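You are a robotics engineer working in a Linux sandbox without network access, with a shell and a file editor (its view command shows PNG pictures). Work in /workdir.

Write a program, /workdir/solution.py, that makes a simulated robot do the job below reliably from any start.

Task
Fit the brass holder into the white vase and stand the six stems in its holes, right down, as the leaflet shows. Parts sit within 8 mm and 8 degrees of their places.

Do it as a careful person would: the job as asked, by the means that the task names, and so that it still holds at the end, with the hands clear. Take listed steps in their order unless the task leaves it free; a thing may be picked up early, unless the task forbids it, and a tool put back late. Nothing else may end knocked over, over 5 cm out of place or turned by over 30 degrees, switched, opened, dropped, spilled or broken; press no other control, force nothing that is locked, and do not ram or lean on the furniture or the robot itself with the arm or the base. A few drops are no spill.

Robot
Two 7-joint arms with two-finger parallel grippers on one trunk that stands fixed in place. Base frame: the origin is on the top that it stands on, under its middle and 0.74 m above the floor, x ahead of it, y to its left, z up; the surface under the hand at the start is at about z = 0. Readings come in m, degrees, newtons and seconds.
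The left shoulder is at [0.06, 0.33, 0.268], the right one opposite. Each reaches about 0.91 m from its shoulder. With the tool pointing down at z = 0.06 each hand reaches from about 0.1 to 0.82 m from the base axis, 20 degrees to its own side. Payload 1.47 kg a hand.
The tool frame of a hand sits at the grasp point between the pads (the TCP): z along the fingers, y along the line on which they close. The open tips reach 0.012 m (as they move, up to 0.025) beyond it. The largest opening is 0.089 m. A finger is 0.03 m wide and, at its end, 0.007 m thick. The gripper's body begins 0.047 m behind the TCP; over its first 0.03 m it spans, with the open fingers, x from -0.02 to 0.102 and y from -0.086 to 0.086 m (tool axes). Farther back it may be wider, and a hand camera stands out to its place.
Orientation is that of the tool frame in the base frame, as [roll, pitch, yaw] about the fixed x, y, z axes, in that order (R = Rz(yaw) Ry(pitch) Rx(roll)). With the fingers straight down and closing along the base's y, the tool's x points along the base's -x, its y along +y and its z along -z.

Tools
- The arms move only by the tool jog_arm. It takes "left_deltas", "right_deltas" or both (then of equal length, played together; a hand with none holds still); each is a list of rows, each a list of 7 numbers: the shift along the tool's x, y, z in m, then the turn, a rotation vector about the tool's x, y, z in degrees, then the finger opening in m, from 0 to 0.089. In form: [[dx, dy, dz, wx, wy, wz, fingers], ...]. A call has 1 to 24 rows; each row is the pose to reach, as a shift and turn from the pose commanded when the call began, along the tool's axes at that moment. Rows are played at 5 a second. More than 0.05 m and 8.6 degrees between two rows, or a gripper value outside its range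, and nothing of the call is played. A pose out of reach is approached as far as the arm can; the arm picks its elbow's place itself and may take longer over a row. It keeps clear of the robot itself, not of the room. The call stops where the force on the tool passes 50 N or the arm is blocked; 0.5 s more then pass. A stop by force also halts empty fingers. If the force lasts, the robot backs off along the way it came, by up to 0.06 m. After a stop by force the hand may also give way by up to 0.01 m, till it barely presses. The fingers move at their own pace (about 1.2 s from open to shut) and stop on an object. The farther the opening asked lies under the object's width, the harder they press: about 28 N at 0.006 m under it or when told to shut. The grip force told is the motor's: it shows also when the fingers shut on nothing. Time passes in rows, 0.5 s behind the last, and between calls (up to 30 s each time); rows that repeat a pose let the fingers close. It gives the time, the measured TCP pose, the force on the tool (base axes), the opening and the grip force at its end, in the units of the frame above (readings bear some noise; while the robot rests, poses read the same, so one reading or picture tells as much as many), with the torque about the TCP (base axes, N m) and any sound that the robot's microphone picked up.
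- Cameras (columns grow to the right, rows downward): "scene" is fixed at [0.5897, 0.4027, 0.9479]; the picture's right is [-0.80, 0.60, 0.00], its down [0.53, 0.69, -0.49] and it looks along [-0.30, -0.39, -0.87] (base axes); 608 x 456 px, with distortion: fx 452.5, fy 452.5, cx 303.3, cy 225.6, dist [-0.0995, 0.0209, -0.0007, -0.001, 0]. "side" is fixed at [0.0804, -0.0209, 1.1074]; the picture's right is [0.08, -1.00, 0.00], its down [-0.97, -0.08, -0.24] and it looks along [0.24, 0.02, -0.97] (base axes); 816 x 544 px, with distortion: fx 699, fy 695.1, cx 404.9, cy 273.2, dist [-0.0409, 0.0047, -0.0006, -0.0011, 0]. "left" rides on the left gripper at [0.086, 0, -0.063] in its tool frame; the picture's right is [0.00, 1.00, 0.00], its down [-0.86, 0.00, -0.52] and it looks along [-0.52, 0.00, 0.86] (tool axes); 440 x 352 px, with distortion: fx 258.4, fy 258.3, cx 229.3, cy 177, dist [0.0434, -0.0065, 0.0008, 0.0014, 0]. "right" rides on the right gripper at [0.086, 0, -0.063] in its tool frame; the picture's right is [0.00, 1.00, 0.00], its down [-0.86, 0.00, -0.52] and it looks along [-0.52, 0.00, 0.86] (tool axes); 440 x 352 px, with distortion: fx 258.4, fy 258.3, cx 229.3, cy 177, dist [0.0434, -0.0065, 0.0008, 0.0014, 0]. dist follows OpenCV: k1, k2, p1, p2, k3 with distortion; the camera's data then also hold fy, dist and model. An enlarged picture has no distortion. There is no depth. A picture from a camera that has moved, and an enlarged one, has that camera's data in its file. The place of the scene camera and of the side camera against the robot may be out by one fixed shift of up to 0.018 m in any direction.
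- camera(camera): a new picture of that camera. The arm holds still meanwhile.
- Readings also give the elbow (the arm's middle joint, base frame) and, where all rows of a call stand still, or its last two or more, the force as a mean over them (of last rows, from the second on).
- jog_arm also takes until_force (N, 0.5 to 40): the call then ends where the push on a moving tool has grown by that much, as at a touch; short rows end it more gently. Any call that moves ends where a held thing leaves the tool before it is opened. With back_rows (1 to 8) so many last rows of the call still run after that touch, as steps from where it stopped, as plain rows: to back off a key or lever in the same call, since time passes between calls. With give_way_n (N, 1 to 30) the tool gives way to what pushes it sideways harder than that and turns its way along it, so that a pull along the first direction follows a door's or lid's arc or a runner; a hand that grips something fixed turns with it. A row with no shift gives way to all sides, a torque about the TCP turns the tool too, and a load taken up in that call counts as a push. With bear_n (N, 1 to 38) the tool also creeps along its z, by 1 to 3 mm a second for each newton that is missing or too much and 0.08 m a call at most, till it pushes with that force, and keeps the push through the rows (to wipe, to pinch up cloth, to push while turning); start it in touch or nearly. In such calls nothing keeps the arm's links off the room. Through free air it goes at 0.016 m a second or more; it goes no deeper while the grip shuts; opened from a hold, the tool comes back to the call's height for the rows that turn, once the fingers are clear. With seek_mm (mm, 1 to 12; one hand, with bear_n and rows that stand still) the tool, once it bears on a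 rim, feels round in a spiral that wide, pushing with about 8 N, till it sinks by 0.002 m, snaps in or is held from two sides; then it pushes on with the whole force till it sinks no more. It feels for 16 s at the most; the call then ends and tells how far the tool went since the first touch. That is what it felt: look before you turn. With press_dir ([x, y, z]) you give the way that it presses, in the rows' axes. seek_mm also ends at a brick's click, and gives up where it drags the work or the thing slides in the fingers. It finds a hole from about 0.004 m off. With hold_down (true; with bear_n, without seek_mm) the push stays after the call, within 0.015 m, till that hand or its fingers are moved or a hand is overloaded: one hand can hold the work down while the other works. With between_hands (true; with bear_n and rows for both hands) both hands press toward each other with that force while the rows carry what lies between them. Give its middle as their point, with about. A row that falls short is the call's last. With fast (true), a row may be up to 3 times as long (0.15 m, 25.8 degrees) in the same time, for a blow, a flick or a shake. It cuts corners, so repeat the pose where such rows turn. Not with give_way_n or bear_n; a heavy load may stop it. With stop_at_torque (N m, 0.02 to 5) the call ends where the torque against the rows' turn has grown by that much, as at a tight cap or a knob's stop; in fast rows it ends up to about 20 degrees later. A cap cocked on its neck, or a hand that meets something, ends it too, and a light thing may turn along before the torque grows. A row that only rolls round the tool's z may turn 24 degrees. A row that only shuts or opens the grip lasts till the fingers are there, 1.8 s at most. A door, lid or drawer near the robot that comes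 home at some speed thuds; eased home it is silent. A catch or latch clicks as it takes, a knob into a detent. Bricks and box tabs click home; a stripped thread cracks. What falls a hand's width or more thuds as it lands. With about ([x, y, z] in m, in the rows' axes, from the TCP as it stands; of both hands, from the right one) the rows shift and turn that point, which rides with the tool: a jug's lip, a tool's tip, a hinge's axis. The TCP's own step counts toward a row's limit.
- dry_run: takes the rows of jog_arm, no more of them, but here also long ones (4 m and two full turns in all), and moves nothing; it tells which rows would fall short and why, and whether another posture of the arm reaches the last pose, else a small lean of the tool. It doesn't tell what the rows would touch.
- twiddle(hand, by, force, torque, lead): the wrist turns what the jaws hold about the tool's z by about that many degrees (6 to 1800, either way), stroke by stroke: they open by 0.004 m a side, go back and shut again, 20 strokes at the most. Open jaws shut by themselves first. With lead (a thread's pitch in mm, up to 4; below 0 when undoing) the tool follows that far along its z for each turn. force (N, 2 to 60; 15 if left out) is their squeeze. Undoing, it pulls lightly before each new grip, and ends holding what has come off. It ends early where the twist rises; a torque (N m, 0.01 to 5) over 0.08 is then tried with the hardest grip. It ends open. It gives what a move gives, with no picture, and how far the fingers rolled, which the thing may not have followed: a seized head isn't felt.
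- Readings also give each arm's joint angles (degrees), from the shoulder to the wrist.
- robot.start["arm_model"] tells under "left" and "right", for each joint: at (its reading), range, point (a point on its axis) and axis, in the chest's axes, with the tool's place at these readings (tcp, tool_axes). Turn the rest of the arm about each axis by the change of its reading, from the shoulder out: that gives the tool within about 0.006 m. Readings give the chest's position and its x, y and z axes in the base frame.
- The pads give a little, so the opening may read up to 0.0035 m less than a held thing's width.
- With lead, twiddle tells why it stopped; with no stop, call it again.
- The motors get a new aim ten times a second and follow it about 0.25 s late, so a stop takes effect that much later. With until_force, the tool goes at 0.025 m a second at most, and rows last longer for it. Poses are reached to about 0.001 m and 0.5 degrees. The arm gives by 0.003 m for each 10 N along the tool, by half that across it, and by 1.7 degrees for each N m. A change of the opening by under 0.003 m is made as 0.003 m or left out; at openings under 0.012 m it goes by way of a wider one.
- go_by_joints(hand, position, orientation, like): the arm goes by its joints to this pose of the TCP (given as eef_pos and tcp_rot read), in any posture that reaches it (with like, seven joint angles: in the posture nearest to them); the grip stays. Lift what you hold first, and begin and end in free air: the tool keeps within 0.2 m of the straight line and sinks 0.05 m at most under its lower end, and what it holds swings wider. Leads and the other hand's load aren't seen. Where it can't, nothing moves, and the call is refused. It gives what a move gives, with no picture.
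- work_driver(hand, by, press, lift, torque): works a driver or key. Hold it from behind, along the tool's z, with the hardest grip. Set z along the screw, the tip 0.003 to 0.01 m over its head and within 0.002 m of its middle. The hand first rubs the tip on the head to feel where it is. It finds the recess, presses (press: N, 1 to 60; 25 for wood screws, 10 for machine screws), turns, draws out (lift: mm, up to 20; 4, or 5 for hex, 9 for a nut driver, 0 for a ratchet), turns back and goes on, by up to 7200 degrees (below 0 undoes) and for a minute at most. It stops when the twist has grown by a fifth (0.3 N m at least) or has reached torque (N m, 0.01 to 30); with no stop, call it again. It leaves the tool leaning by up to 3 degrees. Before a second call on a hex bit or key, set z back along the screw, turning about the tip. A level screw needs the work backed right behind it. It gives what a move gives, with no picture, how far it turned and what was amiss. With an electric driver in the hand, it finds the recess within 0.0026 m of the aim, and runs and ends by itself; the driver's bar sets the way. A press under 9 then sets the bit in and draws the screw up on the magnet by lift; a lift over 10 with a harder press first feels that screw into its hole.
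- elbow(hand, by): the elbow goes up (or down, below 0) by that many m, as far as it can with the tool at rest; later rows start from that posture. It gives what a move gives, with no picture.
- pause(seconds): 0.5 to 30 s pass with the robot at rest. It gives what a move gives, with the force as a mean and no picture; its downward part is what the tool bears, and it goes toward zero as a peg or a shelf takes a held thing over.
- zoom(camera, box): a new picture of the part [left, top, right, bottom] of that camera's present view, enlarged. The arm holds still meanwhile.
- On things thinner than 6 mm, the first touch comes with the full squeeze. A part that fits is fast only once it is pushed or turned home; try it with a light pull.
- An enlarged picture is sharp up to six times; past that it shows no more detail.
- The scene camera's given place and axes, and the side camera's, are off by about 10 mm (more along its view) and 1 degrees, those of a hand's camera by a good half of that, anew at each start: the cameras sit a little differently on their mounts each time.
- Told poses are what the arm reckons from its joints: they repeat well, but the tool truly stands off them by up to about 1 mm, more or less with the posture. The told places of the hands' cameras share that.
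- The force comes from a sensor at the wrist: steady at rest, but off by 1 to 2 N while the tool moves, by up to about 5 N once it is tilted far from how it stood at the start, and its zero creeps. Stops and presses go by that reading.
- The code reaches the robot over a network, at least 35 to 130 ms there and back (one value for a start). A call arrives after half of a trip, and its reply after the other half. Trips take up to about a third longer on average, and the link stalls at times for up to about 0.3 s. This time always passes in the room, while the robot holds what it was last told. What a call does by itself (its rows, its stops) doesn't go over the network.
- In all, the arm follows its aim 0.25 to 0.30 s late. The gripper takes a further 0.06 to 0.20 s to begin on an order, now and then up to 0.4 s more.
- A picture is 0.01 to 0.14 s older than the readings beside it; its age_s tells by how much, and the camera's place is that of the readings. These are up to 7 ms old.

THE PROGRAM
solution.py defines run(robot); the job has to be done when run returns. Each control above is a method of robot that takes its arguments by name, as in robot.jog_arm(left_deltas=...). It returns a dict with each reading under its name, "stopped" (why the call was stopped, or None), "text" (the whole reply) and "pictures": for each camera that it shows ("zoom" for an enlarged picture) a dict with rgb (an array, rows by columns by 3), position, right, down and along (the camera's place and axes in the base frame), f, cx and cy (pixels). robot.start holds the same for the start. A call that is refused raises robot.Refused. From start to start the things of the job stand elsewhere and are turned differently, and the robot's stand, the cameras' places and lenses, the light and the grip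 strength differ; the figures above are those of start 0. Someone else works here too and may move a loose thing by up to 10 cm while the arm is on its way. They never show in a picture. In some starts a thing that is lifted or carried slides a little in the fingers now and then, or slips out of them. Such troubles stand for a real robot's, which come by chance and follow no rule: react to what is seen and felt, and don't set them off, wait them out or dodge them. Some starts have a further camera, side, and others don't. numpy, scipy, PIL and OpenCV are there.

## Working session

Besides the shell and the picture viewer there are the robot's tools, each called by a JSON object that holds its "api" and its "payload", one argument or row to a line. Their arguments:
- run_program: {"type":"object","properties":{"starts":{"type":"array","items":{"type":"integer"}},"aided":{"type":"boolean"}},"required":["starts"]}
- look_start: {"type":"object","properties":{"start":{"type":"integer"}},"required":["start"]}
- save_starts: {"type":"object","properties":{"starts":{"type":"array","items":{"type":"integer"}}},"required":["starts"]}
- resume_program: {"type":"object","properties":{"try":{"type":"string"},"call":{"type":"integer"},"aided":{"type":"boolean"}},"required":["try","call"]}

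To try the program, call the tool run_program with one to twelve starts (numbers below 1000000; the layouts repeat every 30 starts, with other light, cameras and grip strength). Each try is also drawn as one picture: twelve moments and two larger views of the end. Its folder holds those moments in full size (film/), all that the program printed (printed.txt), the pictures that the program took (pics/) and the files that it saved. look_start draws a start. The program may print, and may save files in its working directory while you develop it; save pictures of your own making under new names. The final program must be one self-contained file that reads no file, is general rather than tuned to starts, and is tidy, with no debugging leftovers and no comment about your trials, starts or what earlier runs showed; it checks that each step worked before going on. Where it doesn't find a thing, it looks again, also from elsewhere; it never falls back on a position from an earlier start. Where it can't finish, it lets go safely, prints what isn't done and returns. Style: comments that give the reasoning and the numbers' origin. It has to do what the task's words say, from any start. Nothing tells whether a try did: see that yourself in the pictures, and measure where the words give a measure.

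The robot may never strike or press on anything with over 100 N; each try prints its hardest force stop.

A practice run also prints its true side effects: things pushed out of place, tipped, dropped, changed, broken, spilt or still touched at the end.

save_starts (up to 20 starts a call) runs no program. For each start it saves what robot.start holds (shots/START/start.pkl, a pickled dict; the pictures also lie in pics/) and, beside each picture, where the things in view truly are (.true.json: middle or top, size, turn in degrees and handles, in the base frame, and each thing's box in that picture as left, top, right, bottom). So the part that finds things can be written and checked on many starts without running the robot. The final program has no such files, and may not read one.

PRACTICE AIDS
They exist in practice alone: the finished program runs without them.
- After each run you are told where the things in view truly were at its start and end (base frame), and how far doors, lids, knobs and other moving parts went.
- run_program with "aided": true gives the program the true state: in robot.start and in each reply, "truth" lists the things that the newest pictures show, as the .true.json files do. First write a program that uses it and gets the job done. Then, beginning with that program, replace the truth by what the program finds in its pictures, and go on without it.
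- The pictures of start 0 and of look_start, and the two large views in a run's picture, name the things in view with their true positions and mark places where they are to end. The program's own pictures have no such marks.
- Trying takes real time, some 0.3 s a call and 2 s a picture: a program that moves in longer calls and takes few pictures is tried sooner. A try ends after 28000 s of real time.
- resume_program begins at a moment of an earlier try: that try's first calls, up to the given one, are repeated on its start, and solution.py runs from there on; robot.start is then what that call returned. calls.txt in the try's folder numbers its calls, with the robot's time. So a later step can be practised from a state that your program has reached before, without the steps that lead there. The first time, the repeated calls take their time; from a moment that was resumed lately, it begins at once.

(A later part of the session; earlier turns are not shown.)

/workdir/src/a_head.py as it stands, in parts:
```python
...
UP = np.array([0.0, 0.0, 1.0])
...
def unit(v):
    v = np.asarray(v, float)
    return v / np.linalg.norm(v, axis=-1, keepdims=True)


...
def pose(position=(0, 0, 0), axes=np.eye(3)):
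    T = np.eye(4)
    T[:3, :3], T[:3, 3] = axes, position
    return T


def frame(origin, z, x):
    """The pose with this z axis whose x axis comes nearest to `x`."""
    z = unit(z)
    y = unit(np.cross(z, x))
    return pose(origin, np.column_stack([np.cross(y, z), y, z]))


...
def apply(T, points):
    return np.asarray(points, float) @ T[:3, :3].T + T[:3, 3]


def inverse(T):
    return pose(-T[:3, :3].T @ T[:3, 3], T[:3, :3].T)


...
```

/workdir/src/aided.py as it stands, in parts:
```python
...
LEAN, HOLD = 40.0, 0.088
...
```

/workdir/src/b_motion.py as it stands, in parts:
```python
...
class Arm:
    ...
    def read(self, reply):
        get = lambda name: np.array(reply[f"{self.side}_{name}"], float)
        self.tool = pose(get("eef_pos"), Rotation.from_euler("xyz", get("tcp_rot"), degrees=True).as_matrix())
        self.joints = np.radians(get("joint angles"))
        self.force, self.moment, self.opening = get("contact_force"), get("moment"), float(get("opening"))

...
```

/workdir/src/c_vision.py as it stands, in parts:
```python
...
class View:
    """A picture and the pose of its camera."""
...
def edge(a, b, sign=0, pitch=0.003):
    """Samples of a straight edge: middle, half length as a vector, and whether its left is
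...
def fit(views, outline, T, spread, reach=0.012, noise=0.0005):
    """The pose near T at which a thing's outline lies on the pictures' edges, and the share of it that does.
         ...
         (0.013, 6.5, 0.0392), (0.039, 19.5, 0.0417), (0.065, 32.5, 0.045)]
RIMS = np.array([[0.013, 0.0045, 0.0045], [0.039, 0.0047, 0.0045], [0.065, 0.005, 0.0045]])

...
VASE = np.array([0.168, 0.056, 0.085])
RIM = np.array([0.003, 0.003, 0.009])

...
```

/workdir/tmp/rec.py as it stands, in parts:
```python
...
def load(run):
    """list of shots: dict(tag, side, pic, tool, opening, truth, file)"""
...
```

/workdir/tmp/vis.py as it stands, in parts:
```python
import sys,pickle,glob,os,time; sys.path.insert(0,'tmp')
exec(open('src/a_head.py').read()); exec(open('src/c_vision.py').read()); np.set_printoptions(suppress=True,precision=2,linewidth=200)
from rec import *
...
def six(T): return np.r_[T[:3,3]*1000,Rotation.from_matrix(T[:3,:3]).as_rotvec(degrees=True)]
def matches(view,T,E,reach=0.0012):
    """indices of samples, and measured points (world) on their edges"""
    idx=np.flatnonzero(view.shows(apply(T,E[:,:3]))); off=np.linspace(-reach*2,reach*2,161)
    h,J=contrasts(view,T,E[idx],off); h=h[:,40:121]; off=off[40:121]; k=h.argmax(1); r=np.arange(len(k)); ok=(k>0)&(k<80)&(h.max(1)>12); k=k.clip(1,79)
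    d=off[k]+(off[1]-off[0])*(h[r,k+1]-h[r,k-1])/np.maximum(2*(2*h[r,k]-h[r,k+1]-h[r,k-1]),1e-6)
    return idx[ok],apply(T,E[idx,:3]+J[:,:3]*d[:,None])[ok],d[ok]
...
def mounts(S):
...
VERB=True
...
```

```bash
cd /workdir && python - <<'EOF'
s=open('src/c_vision.py').read()
s=s.replace("RIM = np.array([0.003, 0.003, 0.009])","RIM = np.array([0.0051, 0.0037, 0.0089])")
s=s.replace("[[0.013, 0.0045, 0.0045], [0.039, 0.0047, 0.0045], [0.065, 0.005, 0.0045]]","[[0.0132, 0.0046, 0.0045], [0.0398, 0.005, 0.0046], [0.0661, 0.0052, 0.0048]]")
s+='''def stalk_outline(radius, first, last):
    """The two sides of a stalk between these distances from its foot; its frame has z from the foot to the head."""
    def outline(eye):
        side = radius * unit(np.cross(UP, eye))
        return np.concatenate([edge(s + first * UP, s + last * UP, pitch=0.0015) for s in (side, -side)])
    return outline


'''
open('src/c_vision.py','w').write(s)
EOF
cat > tmp/t2.py <<'EOF'
exec(open('tmp/vis.py').read()); VERB=False
def grasp_of(lean,HOLD=0.088):
    c, s = np.cos(np.radians(lean)), np.sin(np.radians(lean))
    return frame((0, 0, HOLD), (-c, 0, -s), (s, 0, -c)) @ pose((0, 0, -0.012))
for r in sys.argv[1:]:
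    S=load(r); M=mounts(S)
    for s in S:
        if s.tag=='stem_gripped': lean=np.degrees(np.arccos(-s.tool[2,2])); print('lean',round(lean),s.side)
        if s.tag in('stem_gripped','stem_lifted','stem_zoom','hole_zoom','hole_pre'):
            v=View(s.pic,M[s.side]); G=inverse(grasp_of(lean)); ol=stalk_outline(0.00225,0.004,0.062)
            T,q=fit([v],ol,G,[1e-5,0.002,1e-5,0.02,1e-5,1e-5],0.006)
            E=ol(apply(inverse(T),v.eye)); i,P,d=matches(v,T,E,0.0005); n=len(E)//2
            w=np.full(len(E),np.nan); w[i]=apply(inverse(T),P)[:,:2]@unit(E[0,:2]); w=(w[:n]-w[n:])*1000
            T2,q2=fit([v],ol,G,[0.005,0.002,1e-5,0.02,0.1,1e-5],0.006,0.00005)
            print('  ',s.tag.ljust(13),six(inverse(G)@T)[[1,3]],round(q,2),'width',np.array([np.nanmedian(x) if np.isfinite(x).any() else 0 for x in np.array_split(w,3)]).round(3).tolist(),six(inverse(G)@T2)[[0,4]],round(q2,2))
EOF
python tmp/t2.py 009_start37 009_start41 2>&1 | head -70
```

```text
lean 42 right
   stem_gripped  [-0.17 -0.15] 1.0 width [4.539, 4.518, 4.447] [ 2.31 -3.93] 1.0
   stem_lifted   [-0.01  0.  ] 1.0 width [4.552, 4.523, 4.474] [ 1.89 -2.46] 1.0
   hole_zoom     [0.17 0.17] 0.99 width [4.514, 4.501, 4.476] [ 0.36 -0.47] 0.99
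   stem_zoom     [0.11 0.12] 1.0 width [4.501, 4.528, 4.507] [-0.18  0.73] 1.0
   hole_pre      [0.09 0.09] 1.0 width [4.493, 4.528, 0.0] [-0.95  3.2 ] 1.0
lean 40 left
   stem_gripped  [0.12 0.08] 0.97 width [4.441, 4.423, 4.384] [-1.52 -1.67] 0.98
   stem_lifted   [0.1  0.06] 0.98 width [4.403, 4.437, 4.4] [-2.86  1.82] 0.98
   hole_zoom     [-0.08 -0.16] 1.0 width [4.304, 4.302, 4.343] [-4.79 -0.25] 1.0
   stem_zoom     [-0.12 -0.1 ] 1.0 width [4.375, 4.37, 4.343] [-2.39 -1.36] 1.0
   hole_pre      [-0.06 -0.03] 1.0 width [4.367, 4.334, 0.0] [-2.5  -3.27] 1.0
lean 40 left
   stem_gripped  [0.09 0.05] 1.0 width [4.394, 4.42, 4.393] [-2.89  0.7 ] 1.0
   stem_lifted   [-0.   -0.03] 1.0 width [4.446, 4.417, 4.41] [-0.9  -2.05] 1.0
   hole_zoom     [ 0.   -0.04] 0.99 width [4.369, 4.341, 4.324] [-1.99 -3.21] 1.0
   stem_zoom     [-0.05 -0.03] 1.0 width [4.422, 4.39, 4.382] [-2.03 -0.77] 1.0
   hole_pre      [-0.02 -0.03] 1.0 width [4.355, 4.364, 0.0] [-2.89 -0.89] 1.0
lean 40 right
   stem_gripped  [0.14 0.07] 1.0 width [4.441, 4.41, 4.351] [-0.95 -3.44] 1.0
   stem_lifted   [-0.01  0.02] 1.0 width [4.479, 4.46, 4.422] [-0.57 -1.22] 1.0
   hole_zoom     [0.09 0.05] 1.0 width [4.256, 4.54, 4.551] [-7.84 10.52] 1.0
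   stem_zoom     [0.03 0.05] 1.0 width [4.327, 4.515, 4.493] [-4.49  4.22] 1.0
   hole_pre      [0.01 0.  ] 1.0 width [4.354, 4.44, 0.0] [-5.02  6.09] 1.0
lean 42 right
   stem_gripped  [-0.16 -0.14] 0.99 width [4.542, 4.533, 4.457] [ 2.43 -3.87] 0.99
   stem_lifted   [-0.1  -0.09] 1.0 width [4.526, 4.508, 4.467] [ 1.64 -2.94] 1.0
   hole_zoom     [0.12 0.01] 0.99 width [4.531, 4.182, 4.319] [ 0.83 -7.25] 1.0
   stem_zoom     [ 0.04 -0.  ] 1.0 width [4.513, 4.306, 4.297] [ 1.26 -7.57] 0.99
   hole_pre      [0.13 0.1 ] 1.0 width [4.504, 4.332, 0.0] [  2.21 -10.87] 1.0
lean 40 left
   stem_gripped  [0.1  0.06] 0.95 width [4.399, 4.439, 4.424] [-2.89  1.87] 0.98
   stem_lifted   [0.06 0.03] 1.0 width [4.423, 4.431, 4.457] [-2.06  0.46] 0.98
   hole_zoom     [0.1  0.02] 0.97 width [4.334, 4.508, 4.461] [-3.78  3.85] 0.99
   stem_zoom     [0.04 0.  ] 1.0 width [4.403, 4.473, 4.474] [-3.09  3.92] 1.0
   hole_pre      [0.06 0.09] 1.0 width [4.394, 4.453, 0.0] [-2.79 -0.19] 0.97
lean 40 right
   stem_gripped  [0.33 0.23] 1.0 width [4.46, 4.387, 4.35] [-0.13 -3.86] 0.99
   stem_lifted   [0.13 0.07] 1.0 width [4.433, 4.435, 4.419] [-1.73  0.2 ] 1.0
   hole_zoom     [0.21 0.1 ] 0.99 width [4.407, 4.512, 4.401] [ 0.37 -2.3 ] 0.99
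   stem_zoom     [0.14 0.08] 1.0 width [4.5, 4.52, 4.472] [ 1.04 -1.65] 1.0
   hole_pre      [-0.21 -0.2 ] 0.65 width [0.0, 4.818, 4.914] [ 24.37 -15.93] 1.0
lean 40 left
   stem_gripped  [0.12 0.1 ] 0.93 width [4.451, 4.333, 4.458] [-1.92  0.02] 1.0
   stem_lifted   [0.02 0.02] 1.0 width [4.355, 4.391, 4.431] [-4.11  2.  ] 1.0
   hole_zoom     [0.07 0.08] 1.0 width [4.188, 4.253, 4.253] [-9.33  3.95] 1.0
   stem_zoom     [-0.    0.04] 1.0 width [4.238, 4.319, 4.326] [-6.55  2.38] 1.0
   hole_pre      [0.06 0.03] 0.96 width [4.411, 4.331, 0.0] [-0.95 -5.93] 0.98
lean 40 left
   stem_gripped  [0.05 0.01] 1.0 width [4.274, 4.416, 4.304] [-5.04  0.93] 1.0
   stem_lifted   [0.11 0.13] 1.0 width [4.539, 4.512, 4.365] [ 2.28 -5.31] 1.0
   hole_zoom     [0.15 0.15] 0.97 width [4.33, 4.246, 4.103] [-4.48 -5.69] 0.99
   stem_zoom     [0.02 0.08] 1.0 width [4.385, 4.298, 4.283] [-1.27 -6.99] 1.0
   hole_pre      [0.12 0.17] 0.98 width [4.629, 4.351, 0.0] [  4.04 -12.4 ] 1.0
```

```bash
cd /workdir; wc -l src/*.py; cat src/a_head.py; cat src/b_motion.py
```

```text
   90 src/a_head.py
  183 src/aided.py
  294 src/b_motion.py
   41 src/base.py
  166 src/c_vision.py
   40 src/dev.py
  814 total
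import itertools

import cv2
import numpy as np
from scipy import ndimage
from scipy.optimize import least_squares
from scipy.spatial.transform import Rotation

UP = np.array([0.0, 0.0, 1.0])
OPEN = 0.089


class Trouble(Exception):
    """A step did not work; the text says what was seen or felt."""


# ---------------------------------------------------------------- geometry

def unit(v):
    v = np.asarray(v, float)
    return v / np.linalg.norm(v, axis=-1, keepdims=True)


def turn(axis, degrees):
    return Rotation.from_rotvec(unit(axis) * degrees, degrees=True).as_matrix()


def heading(degrees):
    return np.array([np.cos(np.radians(degrees)), np.sin(np.radians(degrees)), 0.0])


def pose(position=(0, 0, 0), axes=np.eye(3)):
    T = np.eye(4)
    T[:3, :3], T[:3, 3] = axes, position
    return T


def frame(origin, z, x):
    """The pose with this z axis whose x axis comes nearest to `x`."""
    z = unit(z)
    y = unit(np.cross(z, x))
    return pose(origin, np.column_stack([np.cross(y, z), y, z]))


def spun(axis, degrees):
    return pose(axes=turn(axis, degrees))


def apply(T, points):
    return np.asarray(points, float) @ T[:3, :3].T + T[:3, 3]


def inverse(T):
    return pose(-T[:3, :3].T @ T[:3, 3], T[:3, :3].T)


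def shifted(T, by):
    return pose(T[:3, 3] + by, T[:3, :3])


def nudged(T, six):
    """T after a small shift and turn (m, radians) along its own axes."""
    return T @ pose(six[:3], Rotation.from_rotvec(six[3:]).as_matrix())


def distance(A, B):
    return np.linalg.norm(A[:3, 3] - B[:3, 3])


def angle_between(A, B):
    return np.degrees(Rotation.from_matrix(A[:3, :3].T @ B[:3, :3]).magnitude())


def between(A, B, share):
    w = Rotation.from_matrix(A[:3, :3].T @ B[:3, :3]).as_rotvec()
    return pose(A[:3, 3] + share * (B[:3, 3] - A[:3, 3]),
                A[:3, :3] @ Rotation.from_rotvec(share * w).as_matrix())


def beads(a, b, radius, count):
    """Balls (x, y, z, radius) along a line."""
    return np.c_[np.linspace(a, b, count), np.broadcast_to(radius, count)]


def carried(T, balls):
    """Balls after one pose, or after each of many."""
    centres = balls[:, :3] @ np.swapaxes(T[..., :3, :3], -1, -2) + T[..., None, :3, 3]
    return np.concatenate([centres, np.broadcast_to(balls[:, 3:], centres.shape[:-1] + (1,))], -1)


# ------------------------------------------------------------------ motion

# The gripper's body and its camera as balls in the tool frame, from the data sheet and side views of it.
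BODY = np.array([(0, 0.026, -0.074, 0.034), (0, -0.026, -0.074, 0.034), (0, 0.016, -0.115, 0.04),
                 (0, -0.016, -0.115, 0.04), (0, 0, -0.16, 0.05), (-0.038, 0, -0.103, 0.027),
                 (0.09, 0, -0.077, 0.025), (0.058, 0, -0.105, 0.018)])
NOTHING = np.zeros((0, 4))
# Joint angles (alike for both arms): the hand down in front of the shoulder, and turned aside to wait.
READY = np.radians([20, -20, 0, 115, 0, 80, -160])
ASIDE = np.radians([-45, -25, 0, 120, 0, 85, -120])


def finger_balls(opening):
    half = opening / 2
    one = [(x, half + 0.005, z, 0.009) for x in (-0.008, 0.008) for z in (0.015, -0.004)]
    one += [(0, half + 0.011, -0.025, 0.016), (0, 0.038 + 0.75 * half, -0.045, 0.016)]
    return np.r_[one, np.array(one) * (1, -1, 1, 1)]


def gaps(a, b):
    """The least gap between two sets of balls, for each posture."""
    p, q = a[..., :3], b[..., :3]
    square = (p * p).sum(-1)[..., :, None] + (q * q).sum(-1)[..., None, :] - 2 * p @ np.swapaxes(q, -1, -2)
    return (np.sqrt(np.abs(square)) - a[..., :, None, 3] - b[..., None, :, 3]).min((-1, -2))


class Chain:
    """One arm's joints (radians), for many postures at once."""

    def __init__(self, start, side):
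        model = start["arm_model"][side]
        chest = pose(start["chest position"], np.array(start["chest axes"]).T)
        self.at = np.radians(model["at"])
        self.low, self.high = np.radians(model["range"]).T
        self.points = apply(chest, model["point"])
        self.axes = unit(np.array(model["axis"]) @ chest[:3, :3].T)
        self.cross = np.cross(np.eye(3), self.axes[:, None, :])
        self.tool = chest @ pose(model["tcp"], Rotation.from_matrix(np.array(model["tool_axes"]).T).as_matrix())

    def forward(self, q):
        """Tool poses, and a point and the direction of every joint's axis."""
        q = np.atleast_2d(q)
        T = np.tile(np.eye(4), (len(q), 1, 1))
        points, axes = [], []
        for point, axis, K, a in zip(self.points, self.axes, self.cross, (q - self.at).T):
            points.append(T[:, :3, :3] @ point + T[:, :3, 3])
            axes.append(T[:, :3, :3] @ axis)
            step = np.tile(np.eye(4), (len(q), 1, 1))
            step[:, :3, :3] += np.sin(a)[:, None, None] * K + (1 - np.cos(a))[:, None, None] * (K @ K)
            step[:, :3, 3] = point - step[:, :3, :3] @ point
            T = T @ step
        return T @ self.tool, np.stack(points, 1), np.stack(axes, 1)

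    def toward(self, q, goals, damping=1e-6):
        """The least joint motion toward a pose each (as the robot jogs), the errors and the Jacobians."""
        T, points, axes = self.forward(q)
        J = np.concatenate([np.cross(axes, T[:, None, :3, 3] - points), 0.3 * axes], 2).transpose(0, 2, 1)
        twist = Rotation.from_matrix(goals[..., :3, :3] @ T[:, :3, :3].transpose(0, 2, 1)).as_rotvec()
        error = np.c_[goals[..., :3, 3] - T[:, :3, 3], 0.3 * twist]
        Jt = J.transpose(0, 2, 1)
        return (Jt @ np.linalg.solve(J @ Jt + damping * np.eye(6), error[..., None]))[..., 0], error, J

    def solve(self, q, goals):
        """Leads each seed to its pose; tells also which of them got there."""
        for i in range(36):
            q = np.clip(q, self.low + 0.12, self.high - 0.12)
            step, error, _ = self.toward(q, goals, 1e-3 if i < 28 else 1e-5)
            q = q + step / np.maximum(1, np.abs(step).max(1, keepdims=True) / 0.5)
        return q, np.linalg.norm(error, axis=1) < 3e-4

    def links(self, q):
        """Tool poses, and balls that hold the upper arm (3), the forearm (5) and the wrist (3)."""
        T, points, axes = self.forward(q)
        wrist, z = points[:, 4], T[:, :3, 2]
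        back = axes[:, 4] * np.sign(np.sum(axes[:, 4] * (points[:, 3] - wrist), 1, keepdims=True))
        centres = ([points[:, 1], (points[:, 1] + points[:, 2]) / 2, points[:, 3]]
                   + [wrist + back * d for d in (0.29, 0.22, 0.155, 0.10, 0.05)]
                   + [wrist, T[:, :3, 3] - 0.255 * z, T[:, :3, 3] - 0.205 * z])
        radii = [0.115, 0.105, 0.115, 0.09, 0.07, 0.07, 0.08, 0.085, 0.09, 0.06, 0.052]
        return T, np.concatenate([np.stack(centres, 1), np.broadcast_to(radii, (len(T), 11))[..., None]], 2)


class Room:
    """What the arms keep off: the table, the leaflet, and named things as boxes or as balls."""

    def __init__(self):
        self.leaflet = None
        self.boxes = {}
        # The camera mast and the arms' columns, from the start pictures.
        self.things = {"stand": np.r_[beads((0, 0, 0.1), (-0.14, 0, 0.8), 0.04, 12),
                                      beads((0.05, 0, 0.07), (-0.05, 0, 0.07), 0.06, 3),
                                      beads((0.06, 0.33, 0.04), (0.06, 0.33, 0.16), 0.075, 3),
                                      beads((0.06, -0.33, 0.04), (0.06, -0.33, 0.16), 0.075, 3)]}

    def gap(self, balls, floor, skip=()):
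        gap = np.minimum((balls[..., 2] - balls[..., 3]).min(-1) - floor,
                         gaps(balls, np.concatenate([b for name, b in self.things.items() if name not in skip])))
        for name, (T, size) in self.boxes.items():
            if name not in skip:
                out = np.abs(apply(inverse(T), balls[..., :3])) - np.array(size) / 2
                gap = np.minimum(gap, (np.linalg.norm(np.maximum(out, 0), axis=-1) - balls[..., 3]).min(-1))
        if self.leaflet is not None:
            x, _, z = np.moveaxis(apply(inverse(self.leaflet), balls[..., :3]), -1, 0)
            # From its front edge the leaflet leans back by 30 degrees, 0.265 m high; a wall stands behind it.
            sheet = np.maximum(-0.866 * x + 0.5 * z, z - 0.265)
            gap = np.minimum(gap, (np.minimum(sheet, 0.2 - x) - balls[..., 3]).min(-1))
        return gap


class Arm:
    def __init__(self, robot, side, room):
        self.robot, self.side, self.room = robot, side, room
        self.chain = Chain(robot.start, side)
        self.rng = np.random.default_rng(0)
        self.other = None
        self.grip, self.load = OPEN, NOTHING
        self.read(robot.start)
        self.aim = self.tool

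    def read(self, reply):
        get = lambda name: np.array(reply[f"{self.side}_{name}"], float)
        self.tool = pose(get("eef_pos"), Rotation.from_euler("xyz", get("tcp_rot"), degrees=True).as_matrix())
        self.joints = np.radians(get("joint angles"))
        self.force, self.moment, self.opening = get("contact_force"), get("moment"), float(get("opening"))

    def tips(self):
        """The fingers and what they hold, as balls in the tool frame."""
        return np.r_[finger_balls(self.grip), self.load]

    def balls(self, q=None):
        T, links = self.chain.links(self.joints if q is None else q)
        return np.r_[links[0], carried(T[0], np.r_[BODY, self.tips()])]

    def gap(self, q, close=None, tips=None, other=None):
        """The least gap to the room and the robot for each posture.

        On their way all parts stay over the stems' rests (0.055 m). At their work the fingers
        may be next to the table and to the things named in `close`."""
        T, links = self.chain.links(q)
        body, tips = carried(T, BODY), carried(T, self.tips() if tips is None else tips)
        hand = np.concatenate([body, tips], 1)
        room = (self.room.gap(hand, 0.055) if close is None else
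                np.minimum(self.room.gap(body, 0.015), self.room.gap(tips, -1, close)))
        # The links' balls are generous and the robot keeps clear of itself, so there they may overlap a little.
        robot = [gaps(np.concatenate([links, hand], 1), self.other.balls(other)),
                 gaps(hand, links[:, :7]), gaps(links[:, 7:], links[:, :2])]
        return np.minimum.reduce([room, self.room.gap(links[:, 2:], 0.055), np.min(robot, 0) + 0.02])

    def postures(self, ways, seeds=40, near=None, **setting):
        """Postures from which the arm can jog through a way (a list of poses): (cost, way, posture), best first."""
        chain, near = self.chain, self.joints if near is None else near
        way = np.repeat(np.arange(len(ways)), seeds)
        q = np.where(np.arange(len(way))[:, None] % 2, near, READY) + self.rng.normal(0, 1, (len(way), 7)) * (
            np.arange(len(way))[:, None] % seeds // 2 * (2.4 / seeds))
        q, reached = chain.solve(q, np.array(ways)[way, 0])
        first = q = q[reached]
        way = way[reached]
        worst = np.full((len(q), 3), 9.0)
        for k in range(len(ways[0])):
            legs = [(w[max(k - 1, 0)], w[k]) for w in ways]
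            steps = 1 + int(max(max(distance(a, b) / 0.03, angle_between(a, b) / 8) for a, b in legs))
            for i in range(steps):
                if not len(q):
                    return []
                goals = np.array([between(a, b, (i + 1) / steps) for a, b in legs])[way]
                for _ in range(2):
                    step, _, J = chain.toward(q, goals)
                    q = q + np.clip(step, -0.5, 0.5)
                # The slack to a joint's end, the ease of motion (it is nil in a singular posture) and the gap.
                worst = np.minimum(worst, np.c_[np.minimum(q - chain.low, chain.high - q).min(1),
                                                np.linalg.svd(J, compute_uv=False)[:, -1], self.gap(q, **setting)])
                good = (worst > (0.08, 0.025, 0.003)).all(1)
                first, q, way, worst = first[good], q[good], way[good], worst[good]
        if not len(q):
            return []
        cost = (np.linalg.norm((first - near) * [1, 1, 0.8, 0.8, 0.5, 0.5, 0.3], axis=1) + 0.6 * np.abs(first[:, 2])
                + np.maximum(0, (0.35, 0.08, 0.04) - worst) @ (8, 60, 80)
                + 15 * np.maximum(0, 0.35 - chain.forward(first)[1][:, 3, 2]))
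        return [(cost[i], way[i], first[i]) for i in np.argsort(cost)]

    def route(self, goal, margin, direct):
        """The postures of a free path in joint space, or None: two random trees grow from its ends till they meet."""
        ends = np.array([self.joints, goal])
        room = self.gap(ends)

        def reach(a, b):
            """The free postures from a toward b, and if they get there. Next to an end, as much gap as it has will do."""
            q = np.linspace(a, b, 2 + int(np.abs(b - a).max() / 0.05))[1:]
            wanted = np.minimum(margin, (room + 0.04 * np.abs(q[:, None] - ends).max(2)).min(1) - 0.004)
            free = np.cumprod(self.gap(q) >= wanted).sum()
            return q[:free], free == len(q)

        def nearest(tree, q):
            return min(tree, key=lambda branch: np.linalg.norm(branch[-1] - q))

        if direct and reach(*ends)[1]:
            return [goal]
        trees = [[ends[0]]], [[ends[1]]]
        for i in range(600):
            own, other = trees[i % 2], trees[1 - i % 2]
            aim = self.rng.dirichlet((0.5, 0.5, 0.5)) @ [own[self.rng.integers(len(own))][-1], ends[1 - i % 2], READY]
            aim = np.clip(aim + self.rng.normal(0, 0.2 + i / 1000, 7), self.chain.low + 0.15, self.chain.high - 0.15)
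            branch = nearest(own, aim)
            free, _ = reach(branch[-1], aim)
            if len(free) < 3:
                continue
            own.append(branch + [free[2 * len(free) // 3]])
            facing = nearest(other, own[-1][-1])
            free, met = reach(facing[-1], own[-1][-1])
            if met:
                path = facing + own[-1][::-1] if i % 2 else own[-1] + facing[::-1]
                kept = [0]
                while kept[-1] < len(path) - 1:
                    last = len(path) - (1 if direct or kept[-1] else 2)
                    kept.append(next(k for k in range(last, 0, -1) if k == kept[-1] + 1 or reach(path[kept[-1]], path[k])[1]))
                return [path[k] for k in kept[1:]]
            if len(free) >= 3:
                other.append(facing + [free[2 * len(free) // 3]])
        return None

    def swing(self, q, goal=None, splits=2):
        """Go to a posture by the joints, in pieces short enough to stay on the planned line; tells if it got there."""
        middle = (self.joints + q) / 2
        T, _, _ = self.chain.forward(np.linspace(self.joints, q, 21))
        line = np.linspace(T[0, :3, 3], T[-1, :3, 3], 21)
        if (np.abs(q - self.joints).max() > 2.0 or np.linalg.norm(T[:, :3, 3] - line, axis=1).max() > 0.1
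                or T[:, 2, 3].min() < min(line[0, 2], line[-1, 2]) - 0.03):
            return self.swing(middle, None, splits) and self.swing(q, goal, splits)
        end = T[-1] if goal is None else goal
        try:
            reply = self.robot.go_by_joints(
                hand=self.side, position=end[:3, 3].tolist(), like=np.degrees(q).tolist(),
                orientation=Rotation.from_matrix(end[:3, :3]).as_euler("xyz", degrees=True).tolist())
        except self.robot.Refused as why:
            log(self.side, "REFUSED", np.degrees(self.joints).round(), np.degrees(q).round(), why)  # DEV
            return splits > 0 and self.swing(middle, None, splits - 1) and self.swing(q, goal, splits - 1)
        self.read(reply)
        log(self.side, "swing t", reply["t"], np.degrees(q).round(), "dq", np.degrees(self.joints - q).round(), reply["stopped"])  # DEV
        arrived = distance(self.tool, end) < 0.004 and angle_between(self.tool, end) < 2
        self.aim = end if arrived else self.tool
        return arrived and np.abs(self.joints - q).max() < 0.5

    def follow(self, q, goal=None):
        """Go to a posture on a free path, and on another where the robot turns one down; tells if it got there."""
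        for attempt in range(3):
            path = self.route(q, 0.035, attempt == 0) or self.route(q, 0.015, attempt == 0)
            if path is None:
                return False
            if all(self.swing(via) for via in path[:-1]) and self.swing(q, goal):
                return True
        return False

    def travel(self, ways, extra=None, **setting):
        """Go to the start of the best of several ways; tells which that was. `extra` adds to each way's cost."""
        for seeds in (40, 160):
            found = self.postures(ways, seeds, **setting)
            if extra is not None:
                found.sort(key=lambda f: f[0] + extra[f[1]])
            tried = []
            for cost, way, q in found:
                if len(tried) < 6 and all(np.abs(q - p).max() > 0.4 for p in tried):
                    tried.append(q)
                    log(self.side, "travel choice", way, "cost", round(cost, 2), "of", len(found))  # DEV
                    if self.follow(q, ways[way][0]):
                        return way
        raise Trouble(f"the {self.side} arm has no free way")

    def park(self):
        """Stand with the hand up and turned away, out of the other arm's way."""
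        q = np.r_[ASIDE[:6], np.clip(self.joints[6], -3.5, 2.0)]
        if np.abs(q - self.joints).max() > 0.2 and not self.follow(q):
            raise Trouble(f"the {self.side} arm has no free way back")

    def jog(self, goal=None, grip=None, step=0.03, rest=0, **options):
        """Move the tool along a straight line; tells why the move was stopped, or None."""
        goal = self.aim if goal is None else goal
        self.grip = self.grip if grip is None else grip
        count = 1 + int(max(distance(self.aim, goal) / step, angle_between(self.aim, goal) / 7))
        way = [between(self.aim, goal, (i + 1) / count) for i in range(count)] + [goal] * rest
        for i in range(0, len(way), 24):
            steps = [inverse(self.aim) @ T for T in way[i:i + 24]]
            rows = [[*S[:3, 3].tolist(), *Rotation.from_matrix(S[:3, :3]).as_rotvec(degrees=True).tolist(), self.grip]
                    for S in steps]
            reply = self.robot.jog_arm(**{f"{self.side}_deltas": rows}, **options)
            self.read(reply)
            self.aim = way[i:i + 24][-1]
            short = distance(self.tool, self.aim) > 0.003 or angle_between(self.tool, self.aim) > 1.5
            log(self.side, "jog t", reply["t"], self.tool[:3, 3].round(4), "err", ((self.tool[:3, 3] - goal[:3, 3]) * 1000).round(1), "f", self.force, "m", self.moment, "op", self.opening, reply["stopped"])  # DEV
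            if reply["stopped"] or short or "bear_n" in options:
                self.aim = self.tool
                return reply["stopped"] or ("it fell short" if short else None)
        return None
```

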